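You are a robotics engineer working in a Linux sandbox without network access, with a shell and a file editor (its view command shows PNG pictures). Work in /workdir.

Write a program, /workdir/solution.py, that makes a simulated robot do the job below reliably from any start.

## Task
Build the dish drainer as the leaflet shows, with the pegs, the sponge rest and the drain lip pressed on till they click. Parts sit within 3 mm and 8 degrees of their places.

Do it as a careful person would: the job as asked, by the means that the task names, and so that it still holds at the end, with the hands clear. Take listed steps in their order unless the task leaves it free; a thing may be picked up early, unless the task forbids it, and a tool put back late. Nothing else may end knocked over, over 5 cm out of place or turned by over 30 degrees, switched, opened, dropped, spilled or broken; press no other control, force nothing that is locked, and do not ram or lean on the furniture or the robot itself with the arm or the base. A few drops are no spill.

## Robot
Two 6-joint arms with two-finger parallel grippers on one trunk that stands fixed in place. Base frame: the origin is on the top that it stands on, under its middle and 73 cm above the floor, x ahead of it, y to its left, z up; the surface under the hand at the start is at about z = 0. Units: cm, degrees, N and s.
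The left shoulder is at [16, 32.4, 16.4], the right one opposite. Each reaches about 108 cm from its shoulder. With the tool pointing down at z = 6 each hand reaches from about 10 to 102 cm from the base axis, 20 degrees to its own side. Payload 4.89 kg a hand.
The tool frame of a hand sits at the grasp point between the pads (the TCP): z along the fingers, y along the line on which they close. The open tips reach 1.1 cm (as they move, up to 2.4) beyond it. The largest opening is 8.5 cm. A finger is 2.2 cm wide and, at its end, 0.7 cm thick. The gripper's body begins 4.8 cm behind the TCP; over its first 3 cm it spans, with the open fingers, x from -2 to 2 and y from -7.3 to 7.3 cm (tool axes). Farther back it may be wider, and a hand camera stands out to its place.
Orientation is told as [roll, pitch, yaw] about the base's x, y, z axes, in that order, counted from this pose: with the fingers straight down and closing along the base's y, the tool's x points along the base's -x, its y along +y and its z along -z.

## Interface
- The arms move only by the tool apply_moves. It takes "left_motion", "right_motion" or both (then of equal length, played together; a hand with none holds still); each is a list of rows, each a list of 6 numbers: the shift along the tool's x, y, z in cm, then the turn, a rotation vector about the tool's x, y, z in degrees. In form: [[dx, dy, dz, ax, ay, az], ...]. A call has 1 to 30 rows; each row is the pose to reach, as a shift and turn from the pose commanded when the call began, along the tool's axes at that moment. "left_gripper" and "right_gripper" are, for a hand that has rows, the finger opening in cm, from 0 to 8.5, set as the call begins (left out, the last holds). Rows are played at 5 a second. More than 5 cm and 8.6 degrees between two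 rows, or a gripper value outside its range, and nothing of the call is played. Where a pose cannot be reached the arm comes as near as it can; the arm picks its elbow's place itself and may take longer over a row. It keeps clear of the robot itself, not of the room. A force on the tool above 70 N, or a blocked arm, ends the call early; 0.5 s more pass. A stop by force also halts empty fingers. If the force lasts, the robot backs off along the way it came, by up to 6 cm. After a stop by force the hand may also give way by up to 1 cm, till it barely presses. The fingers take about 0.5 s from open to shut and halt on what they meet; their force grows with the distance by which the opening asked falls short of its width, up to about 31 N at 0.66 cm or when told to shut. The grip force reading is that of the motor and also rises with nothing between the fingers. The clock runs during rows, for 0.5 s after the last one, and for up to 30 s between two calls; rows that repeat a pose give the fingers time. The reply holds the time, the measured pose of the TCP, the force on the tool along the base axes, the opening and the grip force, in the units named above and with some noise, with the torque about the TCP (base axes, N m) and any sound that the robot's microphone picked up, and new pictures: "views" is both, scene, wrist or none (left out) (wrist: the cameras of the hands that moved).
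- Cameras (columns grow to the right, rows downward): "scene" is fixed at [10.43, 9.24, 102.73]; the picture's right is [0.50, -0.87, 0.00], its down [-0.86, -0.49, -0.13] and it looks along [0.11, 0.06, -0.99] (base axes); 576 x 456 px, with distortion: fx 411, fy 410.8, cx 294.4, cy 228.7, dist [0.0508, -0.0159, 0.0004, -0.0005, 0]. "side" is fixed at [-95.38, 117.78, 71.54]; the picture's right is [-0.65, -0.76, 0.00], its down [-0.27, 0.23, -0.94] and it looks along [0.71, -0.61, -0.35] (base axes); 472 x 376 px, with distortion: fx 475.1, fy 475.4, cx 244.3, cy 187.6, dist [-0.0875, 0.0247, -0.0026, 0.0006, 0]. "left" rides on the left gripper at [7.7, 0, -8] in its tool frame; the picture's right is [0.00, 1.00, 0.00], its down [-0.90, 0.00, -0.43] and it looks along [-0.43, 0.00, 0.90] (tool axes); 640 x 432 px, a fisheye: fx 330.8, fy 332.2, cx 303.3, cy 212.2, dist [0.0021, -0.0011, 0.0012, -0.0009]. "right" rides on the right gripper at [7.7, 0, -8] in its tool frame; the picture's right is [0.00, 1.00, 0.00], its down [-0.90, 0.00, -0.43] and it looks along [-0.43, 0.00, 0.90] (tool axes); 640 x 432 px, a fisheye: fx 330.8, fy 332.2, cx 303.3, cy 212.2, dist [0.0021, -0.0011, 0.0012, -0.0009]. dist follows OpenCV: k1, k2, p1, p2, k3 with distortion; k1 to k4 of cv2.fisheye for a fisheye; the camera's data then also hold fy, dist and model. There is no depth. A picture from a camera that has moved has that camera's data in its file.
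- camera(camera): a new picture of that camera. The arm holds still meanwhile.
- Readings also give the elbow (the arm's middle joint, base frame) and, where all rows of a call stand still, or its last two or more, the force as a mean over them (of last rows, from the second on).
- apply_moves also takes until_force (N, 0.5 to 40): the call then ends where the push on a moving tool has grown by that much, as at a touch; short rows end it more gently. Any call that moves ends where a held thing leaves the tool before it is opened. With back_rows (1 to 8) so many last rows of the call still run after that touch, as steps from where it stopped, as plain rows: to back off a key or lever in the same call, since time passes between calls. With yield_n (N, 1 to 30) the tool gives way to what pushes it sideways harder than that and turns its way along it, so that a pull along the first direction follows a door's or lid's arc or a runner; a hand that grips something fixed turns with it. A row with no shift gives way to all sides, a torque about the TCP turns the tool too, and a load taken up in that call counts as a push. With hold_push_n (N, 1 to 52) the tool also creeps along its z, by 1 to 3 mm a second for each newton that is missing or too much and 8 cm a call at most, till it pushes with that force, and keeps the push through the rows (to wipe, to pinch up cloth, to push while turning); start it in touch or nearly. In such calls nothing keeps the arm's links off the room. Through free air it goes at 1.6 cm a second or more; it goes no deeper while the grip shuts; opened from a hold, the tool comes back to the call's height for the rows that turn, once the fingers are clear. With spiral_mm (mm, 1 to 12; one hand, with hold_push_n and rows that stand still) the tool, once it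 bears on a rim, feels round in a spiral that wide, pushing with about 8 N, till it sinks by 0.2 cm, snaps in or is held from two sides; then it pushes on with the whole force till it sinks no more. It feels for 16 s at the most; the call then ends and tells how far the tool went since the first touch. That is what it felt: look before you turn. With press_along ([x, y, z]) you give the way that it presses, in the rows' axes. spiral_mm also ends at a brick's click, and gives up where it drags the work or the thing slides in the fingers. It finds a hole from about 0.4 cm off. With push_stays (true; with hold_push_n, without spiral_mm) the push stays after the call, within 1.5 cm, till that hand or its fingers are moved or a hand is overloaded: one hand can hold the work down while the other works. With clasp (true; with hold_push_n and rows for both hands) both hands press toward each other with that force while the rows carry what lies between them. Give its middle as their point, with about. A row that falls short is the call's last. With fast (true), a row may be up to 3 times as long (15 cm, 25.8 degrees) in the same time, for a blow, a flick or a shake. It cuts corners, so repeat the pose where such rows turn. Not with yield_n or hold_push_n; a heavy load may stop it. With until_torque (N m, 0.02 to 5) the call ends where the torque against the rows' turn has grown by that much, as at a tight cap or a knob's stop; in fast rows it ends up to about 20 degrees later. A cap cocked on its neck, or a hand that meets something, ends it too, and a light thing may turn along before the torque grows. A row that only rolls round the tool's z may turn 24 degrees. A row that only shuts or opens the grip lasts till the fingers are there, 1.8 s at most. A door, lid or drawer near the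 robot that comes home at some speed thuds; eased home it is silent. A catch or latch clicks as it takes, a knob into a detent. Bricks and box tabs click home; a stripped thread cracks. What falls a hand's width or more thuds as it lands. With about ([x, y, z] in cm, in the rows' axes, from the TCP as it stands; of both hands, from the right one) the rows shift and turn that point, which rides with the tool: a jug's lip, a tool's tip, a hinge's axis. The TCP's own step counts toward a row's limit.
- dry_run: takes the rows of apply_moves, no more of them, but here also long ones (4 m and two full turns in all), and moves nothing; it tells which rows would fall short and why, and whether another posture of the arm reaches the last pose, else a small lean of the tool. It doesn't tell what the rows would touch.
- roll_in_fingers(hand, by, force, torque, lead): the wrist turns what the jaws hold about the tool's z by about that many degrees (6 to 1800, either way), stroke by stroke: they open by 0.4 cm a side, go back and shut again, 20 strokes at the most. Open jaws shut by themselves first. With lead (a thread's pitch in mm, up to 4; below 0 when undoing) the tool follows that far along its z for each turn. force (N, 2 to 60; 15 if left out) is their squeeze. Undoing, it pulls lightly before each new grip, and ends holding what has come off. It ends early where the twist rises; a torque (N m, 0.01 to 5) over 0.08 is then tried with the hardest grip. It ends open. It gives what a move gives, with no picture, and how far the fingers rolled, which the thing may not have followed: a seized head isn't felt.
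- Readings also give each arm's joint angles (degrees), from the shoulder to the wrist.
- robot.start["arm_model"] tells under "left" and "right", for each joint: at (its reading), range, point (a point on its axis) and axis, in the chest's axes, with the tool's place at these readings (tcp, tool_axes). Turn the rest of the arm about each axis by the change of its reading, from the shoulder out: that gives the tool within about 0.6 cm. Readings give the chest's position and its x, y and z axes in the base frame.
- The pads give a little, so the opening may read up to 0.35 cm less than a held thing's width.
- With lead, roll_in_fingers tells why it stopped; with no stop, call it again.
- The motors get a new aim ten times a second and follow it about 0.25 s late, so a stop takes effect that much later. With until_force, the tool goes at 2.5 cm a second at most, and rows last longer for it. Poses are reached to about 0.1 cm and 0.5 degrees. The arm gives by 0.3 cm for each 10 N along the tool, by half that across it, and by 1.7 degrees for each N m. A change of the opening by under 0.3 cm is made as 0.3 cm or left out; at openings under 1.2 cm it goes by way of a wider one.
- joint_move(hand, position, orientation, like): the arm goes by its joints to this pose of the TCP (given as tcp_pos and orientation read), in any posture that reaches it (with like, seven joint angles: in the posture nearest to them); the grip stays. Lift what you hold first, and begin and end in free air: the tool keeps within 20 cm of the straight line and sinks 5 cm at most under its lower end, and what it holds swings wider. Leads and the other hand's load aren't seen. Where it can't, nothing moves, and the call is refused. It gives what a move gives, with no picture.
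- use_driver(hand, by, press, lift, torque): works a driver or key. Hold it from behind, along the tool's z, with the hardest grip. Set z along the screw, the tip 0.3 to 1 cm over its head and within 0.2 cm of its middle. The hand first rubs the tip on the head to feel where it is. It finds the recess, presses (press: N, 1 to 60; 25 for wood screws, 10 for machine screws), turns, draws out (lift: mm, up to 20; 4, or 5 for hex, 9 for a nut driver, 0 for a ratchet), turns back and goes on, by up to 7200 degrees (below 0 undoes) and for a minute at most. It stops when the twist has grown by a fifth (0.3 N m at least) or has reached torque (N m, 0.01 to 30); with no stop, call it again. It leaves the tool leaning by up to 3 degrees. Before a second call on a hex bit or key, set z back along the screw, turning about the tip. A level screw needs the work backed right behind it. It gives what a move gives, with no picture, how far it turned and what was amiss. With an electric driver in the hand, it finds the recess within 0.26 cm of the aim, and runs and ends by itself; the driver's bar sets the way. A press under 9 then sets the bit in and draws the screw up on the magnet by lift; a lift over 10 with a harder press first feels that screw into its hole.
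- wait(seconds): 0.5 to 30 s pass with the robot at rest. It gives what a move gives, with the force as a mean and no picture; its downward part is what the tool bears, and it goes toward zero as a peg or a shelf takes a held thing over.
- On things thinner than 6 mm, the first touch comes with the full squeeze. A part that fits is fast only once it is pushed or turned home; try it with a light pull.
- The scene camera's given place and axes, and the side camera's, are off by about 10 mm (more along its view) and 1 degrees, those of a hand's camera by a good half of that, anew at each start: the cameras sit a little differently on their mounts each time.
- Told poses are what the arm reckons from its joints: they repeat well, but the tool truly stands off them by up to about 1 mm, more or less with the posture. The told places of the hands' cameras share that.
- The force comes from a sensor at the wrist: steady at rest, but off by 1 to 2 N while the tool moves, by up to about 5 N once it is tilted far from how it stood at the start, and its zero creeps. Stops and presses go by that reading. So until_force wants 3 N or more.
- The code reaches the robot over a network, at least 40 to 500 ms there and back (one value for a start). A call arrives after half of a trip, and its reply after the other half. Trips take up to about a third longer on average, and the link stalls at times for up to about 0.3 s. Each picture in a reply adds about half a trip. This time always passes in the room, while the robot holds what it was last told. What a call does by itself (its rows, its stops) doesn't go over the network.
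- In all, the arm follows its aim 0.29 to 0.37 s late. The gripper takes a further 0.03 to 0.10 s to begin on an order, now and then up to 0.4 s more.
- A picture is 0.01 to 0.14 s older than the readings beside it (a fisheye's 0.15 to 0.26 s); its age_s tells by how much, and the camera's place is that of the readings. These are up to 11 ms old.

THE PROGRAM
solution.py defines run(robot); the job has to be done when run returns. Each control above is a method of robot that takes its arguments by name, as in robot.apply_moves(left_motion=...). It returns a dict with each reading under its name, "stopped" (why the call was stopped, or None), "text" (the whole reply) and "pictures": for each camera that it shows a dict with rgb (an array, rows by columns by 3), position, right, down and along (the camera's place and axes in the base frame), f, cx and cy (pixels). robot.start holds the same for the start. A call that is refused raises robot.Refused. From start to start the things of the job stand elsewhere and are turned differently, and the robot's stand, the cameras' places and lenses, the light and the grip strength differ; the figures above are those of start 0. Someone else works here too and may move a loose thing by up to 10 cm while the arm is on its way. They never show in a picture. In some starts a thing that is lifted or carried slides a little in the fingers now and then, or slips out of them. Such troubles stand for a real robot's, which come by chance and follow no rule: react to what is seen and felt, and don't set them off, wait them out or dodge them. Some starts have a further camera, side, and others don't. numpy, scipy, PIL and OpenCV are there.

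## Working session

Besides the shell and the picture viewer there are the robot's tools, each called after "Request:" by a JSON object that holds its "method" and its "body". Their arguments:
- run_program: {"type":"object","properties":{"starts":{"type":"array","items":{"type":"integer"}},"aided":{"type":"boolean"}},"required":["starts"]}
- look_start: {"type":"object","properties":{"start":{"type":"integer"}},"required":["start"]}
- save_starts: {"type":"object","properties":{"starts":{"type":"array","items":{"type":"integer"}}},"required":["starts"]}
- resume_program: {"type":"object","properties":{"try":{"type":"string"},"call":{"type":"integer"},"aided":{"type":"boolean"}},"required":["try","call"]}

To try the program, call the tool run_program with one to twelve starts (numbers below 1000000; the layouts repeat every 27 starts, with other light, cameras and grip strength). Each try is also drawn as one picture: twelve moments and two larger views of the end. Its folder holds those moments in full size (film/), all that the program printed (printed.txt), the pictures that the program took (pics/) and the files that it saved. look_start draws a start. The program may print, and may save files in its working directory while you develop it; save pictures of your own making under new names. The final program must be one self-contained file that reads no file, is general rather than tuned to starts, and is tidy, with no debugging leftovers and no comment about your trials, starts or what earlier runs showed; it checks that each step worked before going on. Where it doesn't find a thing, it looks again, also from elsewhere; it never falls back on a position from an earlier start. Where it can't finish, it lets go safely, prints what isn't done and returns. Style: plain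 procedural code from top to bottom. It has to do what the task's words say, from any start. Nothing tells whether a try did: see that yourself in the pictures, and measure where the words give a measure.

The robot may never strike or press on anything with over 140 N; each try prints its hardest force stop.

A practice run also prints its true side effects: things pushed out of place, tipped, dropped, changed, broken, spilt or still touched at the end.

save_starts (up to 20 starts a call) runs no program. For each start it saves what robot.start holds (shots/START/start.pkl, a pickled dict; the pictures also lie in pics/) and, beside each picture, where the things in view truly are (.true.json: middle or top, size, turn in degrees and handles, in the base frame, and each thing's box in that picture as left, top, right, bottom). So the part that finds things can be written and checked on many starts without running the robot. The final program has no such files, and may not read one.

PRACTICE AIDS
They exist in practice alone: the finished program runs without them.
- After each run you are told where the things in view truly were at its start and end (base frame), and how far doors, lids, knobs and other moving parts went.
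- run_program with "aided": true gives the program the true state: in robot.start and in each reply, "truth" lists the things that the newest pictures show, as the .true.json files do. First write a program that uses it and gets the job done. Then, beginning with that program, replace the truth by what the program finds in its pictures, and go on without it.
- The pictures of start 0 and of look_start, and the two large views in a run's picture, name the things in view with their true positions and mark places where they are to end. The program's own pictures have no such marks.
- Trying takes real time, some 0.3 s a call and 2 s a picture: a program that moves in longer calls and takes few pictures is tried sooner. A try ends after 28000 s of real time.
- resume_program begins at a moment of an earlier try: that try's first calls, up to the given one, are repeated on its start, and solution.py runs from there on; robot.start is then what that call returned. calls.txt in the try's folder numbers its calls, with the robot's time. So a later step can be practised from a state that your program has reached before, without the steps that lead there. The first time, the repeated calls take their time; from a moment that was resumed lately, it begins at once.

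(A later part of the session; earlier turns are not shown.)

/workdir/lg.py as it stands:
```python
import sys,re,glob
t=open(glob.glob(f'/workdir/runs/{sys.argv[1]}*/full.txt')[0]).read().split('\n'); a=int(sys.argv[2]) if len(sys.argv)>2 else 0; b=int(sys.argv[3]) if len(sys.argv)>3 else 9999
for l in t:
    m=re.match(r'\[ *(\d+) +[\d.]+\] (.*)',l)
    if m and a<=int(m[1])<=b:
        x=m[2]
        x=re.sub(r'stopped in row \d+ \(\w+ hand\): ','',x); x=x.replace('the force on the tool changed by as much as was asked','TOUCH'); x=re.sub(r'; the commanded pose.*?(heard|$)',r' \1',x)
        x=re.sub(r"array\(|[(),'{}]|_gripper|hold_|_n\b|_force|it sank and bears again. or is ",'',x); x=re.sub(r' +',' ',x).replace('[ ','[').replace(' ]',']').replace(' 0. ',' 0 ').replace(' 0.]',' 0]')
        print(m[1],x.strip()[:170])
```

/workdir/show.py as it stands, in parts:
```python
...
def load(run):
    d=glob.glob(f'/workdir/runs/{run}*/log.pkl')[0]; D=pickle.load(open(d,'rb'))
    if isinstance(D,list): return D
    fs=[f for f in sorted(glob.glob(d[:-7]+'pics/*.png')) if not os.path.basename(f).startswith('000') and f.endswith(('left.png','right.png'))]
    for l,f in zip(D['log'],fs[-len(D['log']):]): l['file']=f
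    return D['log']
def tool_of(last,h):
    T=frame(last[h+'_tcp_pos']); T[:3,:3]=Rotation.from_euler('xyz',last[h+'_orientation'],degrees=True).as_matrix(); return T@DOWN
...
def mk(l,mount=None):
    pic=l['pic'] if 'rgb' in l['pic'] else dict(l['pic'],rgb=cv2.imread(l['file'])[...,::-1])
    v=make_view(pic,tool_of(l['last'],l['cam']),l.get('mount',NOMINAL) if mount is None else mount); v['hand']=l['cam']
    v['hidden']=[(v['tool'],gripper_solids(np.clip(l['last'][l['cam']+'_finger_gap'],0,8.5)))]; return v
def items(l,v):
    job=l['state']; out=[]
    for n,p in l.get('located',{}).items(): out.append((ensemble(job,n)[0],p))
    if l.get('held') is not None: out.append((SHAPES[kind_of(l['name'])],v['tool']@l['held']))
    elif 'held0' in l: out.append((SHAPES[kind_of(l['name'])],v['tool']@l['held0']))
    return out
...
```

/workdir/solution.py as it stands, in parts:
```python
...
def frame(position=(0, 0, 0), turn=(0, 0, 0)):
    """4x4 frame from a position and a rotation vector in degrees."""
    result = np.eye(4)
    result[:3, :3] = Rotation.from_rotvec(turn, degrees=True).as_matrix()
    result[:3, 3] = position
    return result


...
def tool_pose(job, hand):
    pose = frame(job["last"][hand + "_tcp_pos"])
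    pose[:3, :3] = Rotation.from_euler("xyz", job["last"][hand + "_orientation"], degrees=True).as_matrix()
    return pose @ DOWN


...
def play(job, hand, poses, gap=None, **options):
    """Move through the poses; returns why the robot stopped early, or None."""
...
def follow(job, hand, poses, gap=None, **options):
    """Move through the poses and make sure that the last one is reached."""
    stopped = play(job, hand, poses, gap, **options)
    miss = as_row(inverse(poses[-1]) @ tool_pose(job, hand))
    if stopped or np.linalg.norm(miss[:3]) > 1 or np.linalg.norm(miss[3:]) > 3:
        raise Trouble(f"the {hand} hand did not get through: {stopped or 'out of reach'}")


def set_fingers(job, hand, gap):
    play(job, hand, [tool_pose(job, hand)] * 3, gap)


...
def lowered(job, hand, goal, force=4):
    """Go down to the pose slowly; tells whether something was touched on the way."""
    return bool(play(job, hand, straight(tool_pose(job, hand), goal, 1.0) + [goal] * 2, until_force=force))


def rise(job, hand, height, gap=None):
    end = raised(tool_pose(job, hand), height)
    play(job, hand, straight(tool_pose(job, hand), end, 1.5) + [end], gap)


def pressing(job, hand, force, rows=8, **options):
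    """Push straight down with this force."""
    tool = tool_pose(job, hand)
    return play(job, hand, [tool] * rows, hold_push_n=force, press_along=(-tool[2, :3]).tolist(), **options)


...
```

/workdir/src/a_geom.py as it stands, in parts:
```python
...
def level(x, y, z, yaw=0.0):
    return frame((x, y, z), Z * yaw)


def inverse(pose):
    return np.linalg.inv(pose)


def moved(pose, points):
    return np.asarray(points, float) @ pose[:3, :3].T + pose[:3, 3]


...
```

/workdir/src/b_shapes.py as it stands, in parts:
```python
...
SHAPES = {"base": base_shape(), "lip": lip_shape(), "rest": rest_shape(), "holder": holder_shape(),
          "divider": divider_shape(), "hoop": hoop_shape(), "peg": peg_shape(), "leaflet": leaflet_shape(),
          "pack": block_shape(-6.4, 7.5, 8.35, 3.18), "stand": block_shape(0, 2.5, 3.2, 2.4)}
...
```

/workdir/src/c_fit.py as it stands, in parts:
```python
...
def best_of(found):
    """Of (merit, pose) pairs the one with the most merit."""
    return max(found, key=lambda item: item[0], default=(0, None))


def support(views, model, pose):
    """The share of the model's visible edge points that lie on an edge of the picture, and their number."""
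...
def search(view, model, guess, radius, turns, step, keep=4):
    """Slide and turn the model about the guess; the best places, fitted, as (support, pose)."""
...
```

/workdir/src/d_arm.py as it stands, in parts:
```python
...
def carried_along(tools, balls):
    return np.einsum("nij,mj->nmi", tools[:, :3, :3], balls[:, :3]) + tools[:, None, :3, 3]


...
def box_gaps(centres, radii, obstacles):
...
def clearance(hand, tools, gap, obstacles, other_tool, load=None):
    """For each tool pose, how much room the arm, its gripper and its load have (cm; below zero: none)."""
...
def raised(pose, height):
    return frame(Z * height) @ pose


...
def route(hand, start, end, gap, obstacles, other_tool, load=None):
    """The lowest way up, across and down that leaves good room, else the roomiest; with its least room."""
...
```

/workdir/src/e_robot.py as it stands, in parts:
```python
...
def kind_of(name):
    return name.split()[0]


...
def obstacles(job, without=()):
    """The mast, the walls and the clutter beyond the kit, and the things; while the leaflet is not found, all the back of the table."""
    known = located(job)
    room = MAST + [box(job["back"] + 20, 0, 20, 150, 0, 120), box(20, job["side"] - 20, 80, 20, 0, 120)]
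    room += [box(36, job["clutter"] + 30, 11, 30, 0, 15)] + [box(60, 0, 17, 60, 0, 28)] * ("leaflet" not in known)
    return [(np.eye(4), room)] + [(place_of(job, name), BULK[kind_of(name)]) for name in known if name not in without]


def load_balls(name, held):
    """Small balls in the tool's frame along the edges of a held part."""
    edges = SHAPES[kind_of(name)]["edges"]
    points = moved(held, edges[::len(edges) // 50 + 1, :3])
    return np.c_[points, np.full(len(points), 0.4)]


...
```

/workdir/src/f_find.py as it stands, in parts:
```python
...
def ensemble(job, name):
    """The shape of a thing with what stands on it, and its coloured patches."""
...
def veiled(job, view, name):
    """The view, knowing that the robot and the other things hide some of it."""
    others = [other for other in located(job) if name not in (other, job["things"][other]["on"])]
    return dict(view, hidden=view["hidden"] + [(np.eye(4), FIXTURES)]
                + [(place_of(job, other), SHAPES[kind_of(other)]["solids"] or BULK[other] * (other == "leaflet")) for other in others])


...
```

View /workdir/v/a.png

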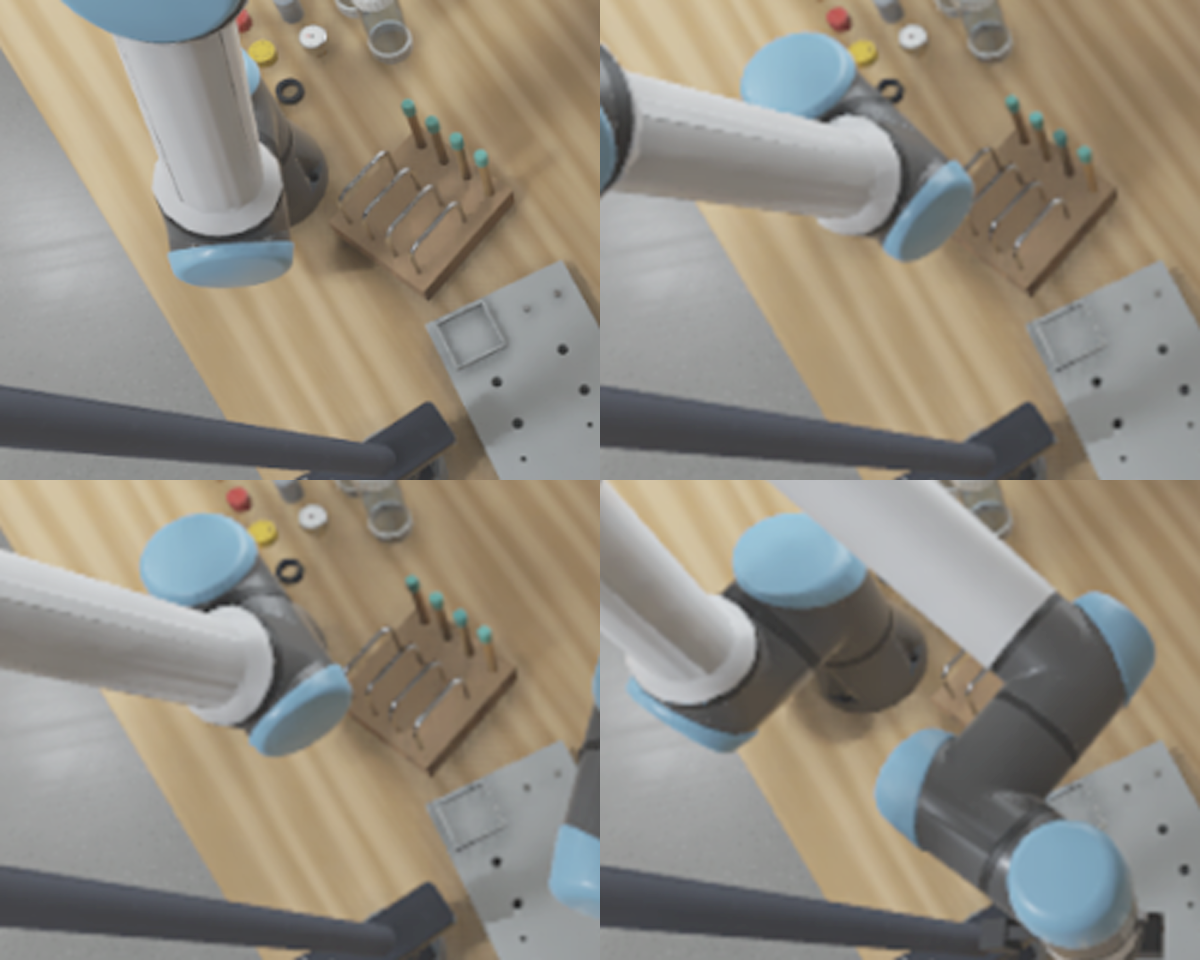

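```bash
cd /workdir && cat > t12.py <<'E'
from show import *
L=load('013_start14'); a=[l for l in L if l['call']==137][0]; b=[l for l in L if l['call']==141][0]
job=b['state']; held=b['held0']; A=raised(tool_of(a['last'],'right'),4.7); B=tool_of(b['last'],'right'); O=tool_of(a['last'],'left')
ld=load_balls('hoop 1',held)
room,way=route('right',A,B,.6,obstacles(job),O,ld); print(room,len(way))
for w in way:
    T=np.array([w]); p=carried_along(T,ld)
    print(w[:3,3].round(1),(w@held)[:3,3].round(1),'all %.1f'%clearance('right',T,.6,obstacles(job),O,ld)[0],'load %.1f'%box_gaps(p,ld[:,3],obstacles(job))[0])
E
python t12.py; sed -n 138,142p runs/013_start14/calls.txt
```

```text
0.12796494275507053 17
[19.  32.3 18.3] [18.  32.   8.6] all 1.2 load 2.7
[19.  32.3 21.8] [18.  32.  12.1] all 0.5 load 3.4
[19.  32.3 21.8] [18.  32.  12.1] all 0.5 load 3.4
[19.6 28.2 21.8] [18.6 28.  12.1] all 1.8 load 2.4
[20.1 24.1 21.8] [19.  24.  12.1] all 2.4 load 2.4
[20.3 20.1 21.8] [19.3 20.  12.1] all 2.6 load 2.6
[20.4 16.1 21.8] [19.4 16.  12.1] all 3.8 load 3.8
[20.3 12.1 21.8] [19.3 12.  12.1] all 1.2 load 1.2
[20.1  8.1 21.8] [19.1  8.1 12.1] all 0.1 load 0.1
[19.6  4.2 21.8] [18.6  4.2 12.1] all 1.9 load 1.9
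[19.   0.3 21.8] [18.   0.3 12.1] all 5.3 load 5.3
[18.2 -3.6 21.8] [17.2 -3.5 12.1] all 7.9 load 7.9
[17.3 -7.4 21.8] [16.3 -7.3 12.1] all 7.3 load 7.3
[17.3 -7.4 21.8] [16.3 -7.3 12.1] all 7.3 load 7.3
[17.3 -7.4 17.5] [16.3 -7.3  7.8] all 5.4 load 5.4
[17.3 -7.4 13.2] [16.3 -7.3  3.4] all 1.0 load 1.0
[17.3 -7.4 13.2] [16.3 -7.3  3.4] all 1.0 load 1.0
138 427.8 s apply_moves
139 429.6 s apply_moves
140 434.1 s apply_moves
141 435.0 s apply_moves
142 436.9 s apply_moves
```

```bash
cd /workdir && python lg.py 013_start9 | grep -A14 "===== peg" | grep -E "=====|push|until: 4|left: 0|right: 0" | cut -c1-140; python lg.py 013_start4 | grep -A14 "===== peg" | grep -E "push|until: 4" | cut -c1-140; python lg.py 013_start2 | cut -c1-140 | head -30
```

```text
182 ===== peg 1 cpu 49
188 l left: 0.0 p [30.59 27.27 12.67] F [0.57 0.82 0.54] gap 1.52 |
194 l until: 4 p [28.69 -11.52 13.65] F [1.3 0.9 -2.5] gap 1.52 | TOUCH
195 l push: 28 spiral_mm: 3 p [28.67 -11.5 10.15] F [0.75 0.83 15.79] gap 1.48 | held from two sides heard snap
196 l push: 28 p [28.82 -11.69 9.84] F [0.4 1.13 21.78] gap 1.52 |
199 ===== peg 2 cpu 52
205 l left: 0.0 p [29.81 23.88 12.8] F [0.58 0.95 0.77] gap 1.56 |
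211 l until: 4 p [20.46 -10.56 14.19] F [0.6 1.0 0.0] gap 1.52 | TOUCH
212 l push: 28 spiral_mm: 3 p [20.59 -10.64 10.13] F [0.52 0.9 14.04] gap 1.48 | held from two sides heard snap
213 l push: 28 p [20.71 -10.88 9.82] F [0.93 1.28 21.75] gap 1.52 |
216 ===== peg 3 cpu 55
223 r right: 0.0 p [28.74 20.16 12.8] F [0.57 -0.16 0.81] gap 1.56 |
229 r until: 4 p [28.05 -17.14 14.14] F [-0.1 0.6 0.0] gap 1.56 | TOUCH
230 r push: 28 spiral_mm: 3 p [28.19 -17.09 9.41] F [0.22 0.69 15.09] gap 1.52 | held from two sides heard snap
231 r push: 28 p [28.34 -17.0 9.2] F [-2.41 0.06 22.33] gap 1.28 |
234 ===== peg 4 cpu 58
240 r right: 0.0 p [27.82 16.72 12.73] F [0.0 0.48 0.24] gap 1.56 |
246 r until: 4 p [19.5 -16.13 13.95] F [-0.5 0.7 -0.2] gap 1.56 | TOUCH
247 r push: 28 spiral_mm: 3 p [19.68 -16.0 9.28] F [-0.06 0.7 14.87] gap 1.24 | held from two sides heard snap
248 r push: 28 p [19.81 -15.91 9.21] F [-2.31 -0.95 22.59] gap 1.28 |
201 l until: 4 p [26.3 -3.16 13.91] F [-0.9 -0.3 0.4] gap 1.52 | TOUCH
202 l push: 28 spiral_mm: 3 p [26.37 -3.23 10.16] F [-0.39 -0.05 16.17] gap 1.52 | held from two sides heard snap
203 l push: 28 p [26.59 -3.43 9.82] F [-0.6 0.82 21.84] gap 1.52 |
218 l until: 4 p [18.93 1.17 13.72] F [-0.7 -0.2 -3.0] gap 1.52 | TOUCH
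219 l push: 28 spiral_mm: 3 p [18.95 1.07 10.2] F [-0.75 -0.34 16.12] gap 1.48 | held from two sides heard snap
220 l push: 28 p [19.14 0.82 9.91] F [-0.49 0.28 22.15] gap 1.52 |
235 l until: 4 p [16.05 -3.55 13.78] F [-0.4 0.9 -2.0] gap 1.55 | TOUCH
236 l push: 28 spiral_mm: 3 p [16.19 -3.9 10.18] F [-0.7 0.2 15.45] gap 1.48 | held from two sides heard snap
237 l push: 28 p [16.34 -4.11 10.11] F [-0.68 0.6 23.5] gap 1.55 |
252 l until: 4 p [23.48 -7.86 13.9] F [-0.9 1.1 0.5] gap 1.52 | TOUCH
253 l push: 28 spiral_mm: 3 p [23.49 -8.19 10.15] F [-0.72 0.39 16.41] gap 1.52 | held from two sides heard snap
254 l push: 28 p [23.59 -8.3 10.07] F [-1.57 0.75 24.49] gap 1.55 |
0 find base 0.00 None
0 find leaflet 0.00 None
1 TROUBLE None in travel no clear way for the right hand
1 TROUBLE None in travel no clear way for the right hand
1 TROUBLE None in travel no clear way for the right hand
1 find base 0.00 None
1 find leaflet 0.00 None
1 TROUBLE None in travel no clear way for the right hand
1 TROUBLE None in travel no clear way for the right hand
1 TROUBLE None in travel no clear way for the right hand
1 TROUBLE None in travel no clear way for the right hand
7 find base 0.85 [29.79 -29.07 0 -40.3 0]
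7 find leaflet 0.80 [59.26 -27.69 0 -90.26 0]
18 mount right [7.81 0.33 -7.58 -20.55 -19.65 87.94] base [30.18 -29.08 0 -40.95 0]
20 TROUBLE None in travel no clear way for the left hand
20 TROUBLE None in travel no clear way for the left hand
20 TROUBLE None in travel no clear way for the left hand
20 TROUBLE None in travel no clear way for the left hand
20 TROUBLE None in travel no clear way for the left hand
20 TROUBLE None in travel no clear way for the left hand
24 TROUBLE None in calibrate_camera the base is not where it was
24 END cpu 17
```

```bash
cd /workdir && cat src/*.py > solution.py && cat >> solution.py <<'E'

def run(robot):
    job = {"robot": robot, "last": robot.start, "heard": ""}
    hand = "left"
    def tell(tag):
        r = job["last"]; 
        pegs = [t for t in r.get("truth", []) if "peg" in t["name"] and abs(t["centre"][1] - r["left_tcp_pos"][1]) < 2]
        print(tag, r["left_tcp_pos"], r.get("left_mean force", r["left_wrist_force"]), r["left_finger_gap"], (r["stopped"] or "")[-60:], r.get("heard"), [(t["centre"][2], t["tilt"]) for t in pegs], r["time_s"])
    tell("start")
    pressing(job, hand, 9, 3, spiral_mm=3, views="wrist"); tell("spiral")
    for k in range(7):
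        g = raised(tool_pose(job, hand), -0.8)
        play(job, hand, [g] * 3, views="wrist"); tell("step")
E
```

```text
(no output)
```

Request:
{"method": "resume_program", "body": {"try": "013_start9", "call": 211, "aided": true}}

```text
start 9: the program ran to its end; ended at 547 s after 8 calls; force stops 0; side effects: dd peg1 is still touched; picture: runs/014_start9/film.png
truly, at the start (base frame, cm): drainer base middle [24.3, -10.7, 1.5], turned -97.0 degrees; plate hoop middle [21.9, 29.4, 4.8], turned -104.0 degrees; plate hoop middle [21.0, 25.9, 4.8], turned -104.0 degrees; plate hoop middle [20.1, 22.4, 4.8], turned -104.0 degrees; plate hoop middle [19.3, 19.0, 4.8], turned -104.0 degrees; cutlery holder middle [41.8, -12.0, 4.3], turned 144.0 degrees; cutlery divider middle [31.3, -40.1, 5.4], turned -89.0 degrees; bottle peg middle [30.6, 27.3, 6.3], turned 76.0 degrees; bottle peg middle [29.7, 23.8, 6.3], turned 76.0 degrees; bottle peg middle [28.9, 20.3, 6.3], turned 76.0 degrees; bottle peg middle [28.0, 16.8, 6.3], turned 76.0 degrees; sponge rest middle [19.3, -34.2, 1.4], turned 93.0 degrees; drain lip middle [44.0, -39.7, 0.8], turned 62.0 degrees; drainer leaflet middle [60.1, -6.6, 13.3], turned -90.0 degrees; slotted block middle [31.3, -40.1, 1.2], turned -89.0 degrees; packing block middle [23.1, 23.6, 1.6], turned -104.0 degrees
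truly, at the end (base frame, cm): drainer base middle [24.3, -10.7, 1.5], turned -97.0 degrees; plate hoop middle [27.1, -0.6, 5.0], turned 83.0 degrees; plate hoop middle [27.5, 2.5, 5.1], turned -97.0 degrees; plate hoop middle [26.7, -3.9, 5.0], turned -97.0 degrees; plate hoop middle [26.3, -7.4, 5.0], turned -97.0 degrees; cutlery holder middle [27.6, -23.4, 6.3], turned 83.0 degrees; cutlery divider middle [27.6, -23.4, 7.4], turned -97.0 degrees; bottle peg middle [28.8, -11.6, 6.5], turned -8.0 degrees; bottle peg middle [20.4, -10.6, 6.5], turned -7.0 degrees; bottle peg middle [28.9, 20.3, 6.3], turned 76.0 degrees; bottle peg middle [28.0, 16.8, 6.3], turned 76.0 degrees; sponge rest middle [18.4, -22.3, 3.4], turned 83.0 degrees; drain lip middle [16.2, -1.0, 2.8], turned -97.0 degrees; slotted block middle [31.3, -40.2, 1.2], turned -88.0 degrees; packing block middle [23.1, 23.6, 1.6], turned -104.0 degrees; drainer leaflet middle [60.1, -6.6, 13.3], turned -90.0 degrees
start [20.48, -10.52, 14.19] [0.6, 1.0, 0.0] 1.52 ose now lies on the row's line, as far along as the tool got None [(6.5, 1), (7.7, 0)] 520.0
spiral [20.51, -10.59, 12.79] [0.46, 0.82, 7.15] 1.52 d from two sides; the commanded pose is now the measured one snap [(6.5, 0), (6.5, 0)] 536.4
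step [20.57, -10.71, 12.75] [0.25, 2.23, 14.4] 1.52  None [(6.5, 0), (6.5, 1)] 537.8
step [20.61, -10.72, 12.19] [0.86, 0.95, 20.27] 1.52  None [(6.5, 0), (6.5, 1)] 539.3
step [20.54, -10.74, 11.42] [1.15, 1.6, 20.53] 1.52  None [(6.5, 0), (6.5, 1)] 540.8
step [20.6, -10.75, 10.55] [1.28, 0.9, 20.05] 1.48  None [(6.5, 0), (6.5, 1)] 542.2
step [20.58, -10.72, 9.91] [0.52, 1.21, 22.31] 1.52  None [(6.5, 0), (6.5, 1)] 543.7
step [20.62, -10.71, 9.25] [0.14, 1.64, 26.09] 1.28  None [(6.5, 0), (6.5, 1)] 545.2
step [20.65, -10.75, 8.33] [1.31, 1.65, 30.15] 1.2  None [(6.5, 0), (6.5, 1)] 546.7
```

```bash
cd /workdir && python lg.py 013_start9 105 182 | grep -vE "locate pack|until: 6" | cut -c1-140; cat > t13.py <<'E'
from show import *
L=load(sys.argv[1]); seen=None
for l in L:
    if l.get('truth'):
        b=[t for t in l['truth'] if t['name']=='drainer base']
        if not b: continue
        B=level(*b[0]['centre'][:2],0,b[0]['yaw'])
        o=[(tuple(moved(inverse(B),t['centre']).round(1).tolist()),t['tilt']) for t in l['truth'] if 'hoop' in t['name'] and np.abs(moved(inverse(B),t['centre'])[:2]).max()<15 and t['centre'][2]<6]
        o=sorted(o)
        if o!=seen and o: print(l['call'],o); seen=o
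E
python t13.py 013_start9; python t13.py 013_start4
```

```text
107 held [0. 0.08 0 0.4 0 -0.17] tip [-0. 0.01 -0.] sup 0.49 90
107 TRUE-prior tool axes [-0.17 -0.09 -0.05] tilt 1 prior tilt 0.1
107 locate base True [24.16 -10.71 0 -96.85 0] moved [0.02 -0.03 0.05] sup 0.92 189
110 r until: 4 p [27.4 -23.45 20.6] F [0.5 0.7 1.4] gap 0.4 | TOUCH
111 r push: 10 spiral_mm: 3 p [27.48 -23.24 13.21] F [0.52 0.52 4.09] gap 0.4 | held from two sides
112 r push: 10 p [27.54 -23.24 13.19] F [-1.34 -0.38 8.75] gap 0.4 |
115 ===== hoop 1 cpu 45
115 pick hoop 1 left lean 0 w 0.6 cost 1.5
123 l left: 0.0 p [21.84 29.43 10.58] F [0.76 0.65 0.71] gap 0.6 |
127 held [0. 0.05 0 0.19 0 0.09] tip [0. 0.02 -0.] sup 0.65 63
127 TRUE-prior tool axes [0.09 -0.04 -0.] tilt 0 prior tilt 0.4
127 locate base True [24.38 -10.64 0 -96.8 0] moved [-0.09 0.21 0.05] sup 0.94 171
130 l until: 4 p [27.14 -0.48 10.77] F [0.4 0.2 1.0] gap 0.56 | TOUCH
131 l push: 10 p [27.14 -0.55 10.76] F [-0.99 0.98 8.18] gap 0.56 |
134 ===== hoop 2 cpu 46
134 pick hoop 2 left lean 10 w 0.6 cost 1.8
140 l left: 0.0 p [21.26 25.95 10.54] F [0.64 0.38 0.02] gap 0.6 |
143 held [-0. 0.04 -0. -0.22 -0. 0.12] tip [-0. 0.08 -0.] sup 0.62 47
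143 TRUE-prior tool axes [0.08 0.01 -0.01] tilt 0 prior tilt 0.2
143 locate base True [24.39 -10.67 0 -96.78 0] moved [0.02 0 0.02] sup 0.91 155
146 l until: 4 p [27.76 2.83 10.74] F [1.1 -0.4 0.6] gap 0.6 | TOUCH
147 l push: 10 p [27.77 2.78 10.73] F [-0.52 0.55 8.37] gap 0.6 |
150 ===== hoop 3 cpu 47
150 pick hoop 3 left lean 0 w 0.6 cost 0.8
156 l left: 0.0 p [20.19 22.52 10.58] F [0.76 0.94 0.68] gap 0.6 |
159 held [-0. 0.04 0 -0.03 -0. 0.25] tip [-0. 0.05 0] sup 0.60 62
159 TRUE-prior tool axes [-0.03 0.01 -0.02] tilt 0 prior tilt 0.1
159 locate base True [24.39 -10.67 0 -96.79 0] moved [0.01 -0. -0.] sup 0.88 166
162 l until: 4 p [26.74 -3.93 10.77] F [0.5 0.1 0.9] gap 0.56 | TOUCH
163 l push: 10 p [26.74 -3.97 10.76] F [-0.72 0.66 8.43] gap 0.56 |
166 ===== hoop 4 cpu 48
166 pick hoop 4 left lean 0 w 0.6 cost 0.8
172 l left: 0.0 p [19.3 19.08 10.56] F [0.38 0.44 0.84] gap 0.6 |
175 held [-0. 0.06 -0. 0.23 -0. -0.08] tip [-0. 0.01 -0.] sup 0.58 62
175 TRUE-prior tool axes [0.1 -0.09 0] tilt 1 prior tilt 0.2
175 locate base True [24.42 -10.68 0 -96.8 0] moved [0. 0.03 -0.01] sup 0.90 159
178 l until: 4 p [26.28 -7.44 10.73] F [0.4 1.3 1.0] gap 0.56 | TOUCH
179 l push: 10 p [26.28 -7.49 10.72] F [-0.84 1.44 8.68] gap 0.6 |
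182 ===== peg 1 cpu 49
182 pick peg 1 left lean 0 w 1.6 cost 1.4
134 [((-10.4, 1.5, 5.0), 0)]
150 [((-13.6, 1.6, 5.1), 3), ((-10.4, 1.5, 5.0), 0)]
166 [((-13.6, 1.6, 5.1), 3), ((-10.4, 1.5, 5.0), 0), ((-7.0, 1.6, 5.0), 0)]
182 [((-13.6, 1.6, 5.1), 3), ((-10.4, 1.5, 5.0), 0), ((-7.0, 1.6, 5.0), 0), ((-3.5, 1.6, 5.0), 0)]
199 [((-13.5, 1.6, 5.1), 4), ((-10.4, 1.5, 5.0), 0), ((-7.0, 1.6, 5.0), 0), ((-3.5, 1.6, 5.0), 0)]
141 [((-3.6, 1.4, 5.0), 0)]
157 [((-7.0, 1.5, 5.0), 0), ((-3.6, 1.4, 5.0), 0)]
173 [((-10.4, 1.6, 5.0), 0), ((-7.0, 1.5, 5.0), 0), ((-3.6, 1.4, 5.0), 0)]
189 [((-13.6, 1.6, 5.1), 2), ((-10.4, 1.6, 5.0), 0), ((-7.0, 1.5, 5.0), 0), ((-3.6, 1.4, 5.0), 0)]
223 [((-13.8, 1.6, 5.0), 0), ((-10.4, 1.6, 5.0), 0), ((-7.0, 1.5, 5.0), 0), ((-3.6, 1.4, 5.0), 0)]
```

```bash
cd /workdir && cat src/*.py > solution.py && cat >> solution.py <<'E'

def run(robot):
    job = {"robot": robot, "last": robot.start, "heard": ""}
    hand = "left"
    home = tool_pose(job, hand)
    side = home[:3, 1]
    def state():
        look_ = play(job, hand, [tool_pose(job, hand)] * 2, views="wrist")
        r = job["last"]
        t = min([t for t in r["truth"] if "hoop" in t["name"]], key=lambda t: np.linalg.norm(np.array(t["centre"][:2]) - home[:2, 3]))
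        return t["centre"], t["tilt"]
    def regrip(offset):
        follow(job, hand, [raised(home, -0.15)] * 3, 2.1); set_fingers(job, hand, 0)
        rise(job, hand, 0.7)
        g = frame(side * offset) @ home
        follow(job, hand, [raised(g, 0.6)] * 3)
        lowered(job, hand, raised(g, -0.5))
    first = True
    for mode, offset in (("press", 0), ("unload", 0), ("press", 0), ("press", 0.15), ("unload", 0.15), ("press", -0.15), ("unload", -0.15), ("press", 0.3), ("unload", 0.3), ("unload", -0.3)):
        if not first: regrip(offset)
        first = False
        pressing(job, hand, 10); F = job["last"]["left_wrist_force"]
        if mode == "unload":
            play(job, hand, [raised(tool_pose(job, hand), 0.01)] * 3)
        F2 = job["last"]["left_wrist_force"]; d = (tool_pose(job, hand)[:3, 3] - home[:3, 3]) @ side
        a = state()
        set_fingers(job, hand, 2.1); b = state()
        rise(job, hand, 4); c = state()
        print(mode, offset, "%.2f" % d, F, F2, a, b, c)
E
```

```text
(no output)
```

Request:
{"method": "resume_program", "body": {"try": "013_start9", "call": 146, "aided": true}}

```text
start 9: the program ran to its end; ended at 553 s after 110 calls; force stops 0; side effects: none; picture: runs/015_start9/film.png
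truly, at the start (base frame, cm): drainer base middle [24.3, -10.7, 1.5], turned -97.0 degrees; plate hoop middle [21.9, 29.4, 4.8], turned -104.0 degrees; plate hoop middle [21.0, 25.9, 4.8], turned -104.0 degrees; plate hoop middle [20.1, 22.4, 4.8], turned -104.0 degrees; plate hoop middle [19.3, 19.0, 4.8], turned -104.0 degrees; cutlery holder middle [41.8, -12.0, 4.3], turned 144.0 degrees; cutlery divider middle [31.3, -40.1, 5.4], turned -89.0 degrees; bottle peg middle [30.6, 27.3, 6.3], turned 76.0 degrees; bottle peg middle [29.7, 23.8, 6.3], turned 76.0 degrees; bottle peg middle [28.9, 20.3, 6.3], turned 76.0 degrees; bottle peg middle [28.0, 16.8, 6.3], turned 76.0 degrees; sponge rest middle [19.3, -34.2, 1.4], turned 93.0 degrees; drain lip middle [44.0, -39.7, 0.8], turned 62.0 degrees; drainer leaflet middle [60.1, -6.6, 13.3], turned -90.0 degrees; slotted block middle [31.3, -40.1, 1.2], turned -89.0 degrees; packing block middle [23.1, 23.6, 1.6], turned -104.0 degrees
truly, at the end (base frame, cm): drainer base middle [24.3, -10.7, 1.5], turned -97.0 degrees; plate hoop middle [27.1, -0.6, 5.0], turned 83.0 degrees; plate hoop middle [27.5, 2.6, 5.1], turned -97.0 degrees; plate hoop middle [20.2, 22.4, 4.8], turned -104.0 degrees; plate hoop middle [19.3, 19.0, 4.8], turned -104.0 degrees; cutlery holder middle [27.6, -23.4, 6.3], turned 83.0 degrees; cutlery divider middle [27.6, -23.4, 7.4], turned -97.0 degrees; bottle peg middle [30.6, 27.3, 6.3], turned 76.0 degrees; bottle peg middle [29.8, 23.8, 6.3], turned 76.0 degrees; bottle peg middle [28.9, 20.3, 6.3], turned 76.0 degrees; bottle peg middle [28.0, 16.8, 6.3], turned 76.0 degrees; sponge rest middle [18.4, -22.3, 3.4], turned 83.0 degrees; drain lip middle [16.2, -1.0, 2.8], turned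 -97.0 degrees; packing block middle [23.1, 23.6, 1.6], turned -104.0 degrees; drainer leaflet middle [60.1, -6.6, 13.3], turned -90.0 degrees; slotted block middle [31.3, -40.2, 1.2], turned -88.0 degrees
press 0 -0.05 [-0.5, 0.4, 8.9] [-0.5, 0.4, 8.9] ([27.5, 2.8, 5.0], 0) ([27.5, 2.8, 5.0], 0) ([27.5, 2.8, 5.0], 0)
unload 0 -0.10 [-1.2, 1.1, 9.0] [-1.2, 0.9, 8.7] ([27.5, 2.7, 5.0], 0) ([27.5, 2.8, 5.0], 0) ([27.5, 2.8, 5.0], 0)
press 0 0.01 [-3.3, 0.5, 8.9] [-3.3, 0.5, 8.9] ([27.5, 2.8, 5.0], 0) ([27.5, 2.8, 5.0], 0) ([27.5, 2.8, 5.0], 0)
press 0.15 0.10 [-1.9, 1.1, 11.0] [-1.9, 1.1, 11.0] ([27.5, 2.8, 5.0], 1) ([27.5, 2.8, 5.0], 0) ([27.5, 2.8, 5.0], 0)
unload 0.15 0.06 [-3.2, 1.7, 11.6] [-3.0, 1.5, 11.2] ([27.5, 2.8, 5.0], 1) ([27.5, 2.8, 5.0], 0) ([27.5, 2.8, 5.0], 0)
press -0.15 -0.20 [-3.0, 1.1, 10.3] [-3.0, 1.1, 10.3] ([27.5, 2.7, 5.0], 1) ([27.5, 2.8, 5.0], 0) ([27.5, 2.8, 5.0], 0)
unload -0.15 -0.29 [1.2, 0.5, 7.9] [1.3, 0.6, 7.8] ([27.5, 2.7, 5.0], 1) ([27.5, 2.8, 5.0], 0) ([27.5, 2.8, 5.0], 0)
press 0.3 0.19 [-0.6, 1.3, 6.9] [-0.6, 1.3, 6.9] ([27.5, 3.0, 5.0], 3) ([27.5, 2.9, 5.1], 3) ([27.5, 2.9, 5.1], 3)
unload 0.3 0.24 [-1.9, 1.2, 9.0] [-1.6, 1.1, 8.8] ([27.6, 2.9, 5.0], 2) ([27.6, 3.0, 5.1], 3) ([27.6, 3.0, 5.1], 3)
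unload -0.3 -0.37 [-3.7, 1.0, 8.8] [-3.8, 1.1, 8.8] ([27.5, 2.6, 5.0], 2) ([27.5, 2.6, 5.1], 2) ([27.5, 2.6, 5.1], 2)
```

```bash
cd /workdir && cat > t14.py <<'E'
from show import *
import copy
rng=np.random.default_rng(0); R={}
for run in sys.argv[1:]:
    for l in load(run):
        for n,p in l.get('located',{}).items():
            v=mk(l); job=copy.deepcopy(l['state']); job['things'][n]['pose']=p
            if l.get('held') is not None: v['hidden'].append((v['tool']@l['held'],SHAPES[kind_of(l['name'])]['solids']))
            v=veiled(job,v,n); m=ensemble(job,n)[0]; s=support([v],m,p)[0]
            a=rng.uniform(0,6.28); d=rng.uniform(3,9); g=frame((d*np.cos(a),d*np.sin(a),0))@p@level(0,0,0,rng.uniform(-20,20))
            w=best_of(search(v,m,g,1.5,np.arange(-8,9,2),0.15,keep=3))[0]
            R.setdefault(n,[]).append((s,w))
for n,r in R.items():
    r=np.array(r); print(n,len(r),'true',np.sort(r[:,0])[:6].round(2),'med %.2f'%np.median(r[:,0]),'wrong',np.sort(r[:,1])[-6:].round(2),'med %.2f'%np.median(r[:,1]))
E
python t14.py 013_start9 013_start4 013_start14 012_start6 012_start10
```

```text
lip 10 true [0.74 0.74 0.81 0.82 0.85 0.85] med 0.85 wrong [0.1  0.12 0.13 0.14 0.15 0.16] med 0.11
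base 89 true [0.39 0.42 0.46 0.48 0.49 0.49] med 0.82 wrong [0.35 0.36 0.42 0.44 0.45 0.58] med 0.17
rest 9 true [0.08 0.49 0.53 0.54 0.59 0.6 ] med 0.59 wrong [0.13 0.13 0.15 0.15 0.16 0.25] med 0.13
holder 18 true [0.52 0.54 0.56 0.6  0.62 0.64] med 0.71 wrong [0.2  0.2  0.21 0.22 0.29 0.34] med 0.17
stand 8 true [0.65 0.67 0.7  0.72 0.72 0.76] med 0.72 wrong [0.08 0.14 0.19 0.22 0.24 0.43] med 0.17
pack 72 true [0.38 0.41 0.44 0.49 0.5  0.5 ] med 0.61 wrong [0.3  0.3  0.31 0.32 0.34 0.43] med 0.14
```

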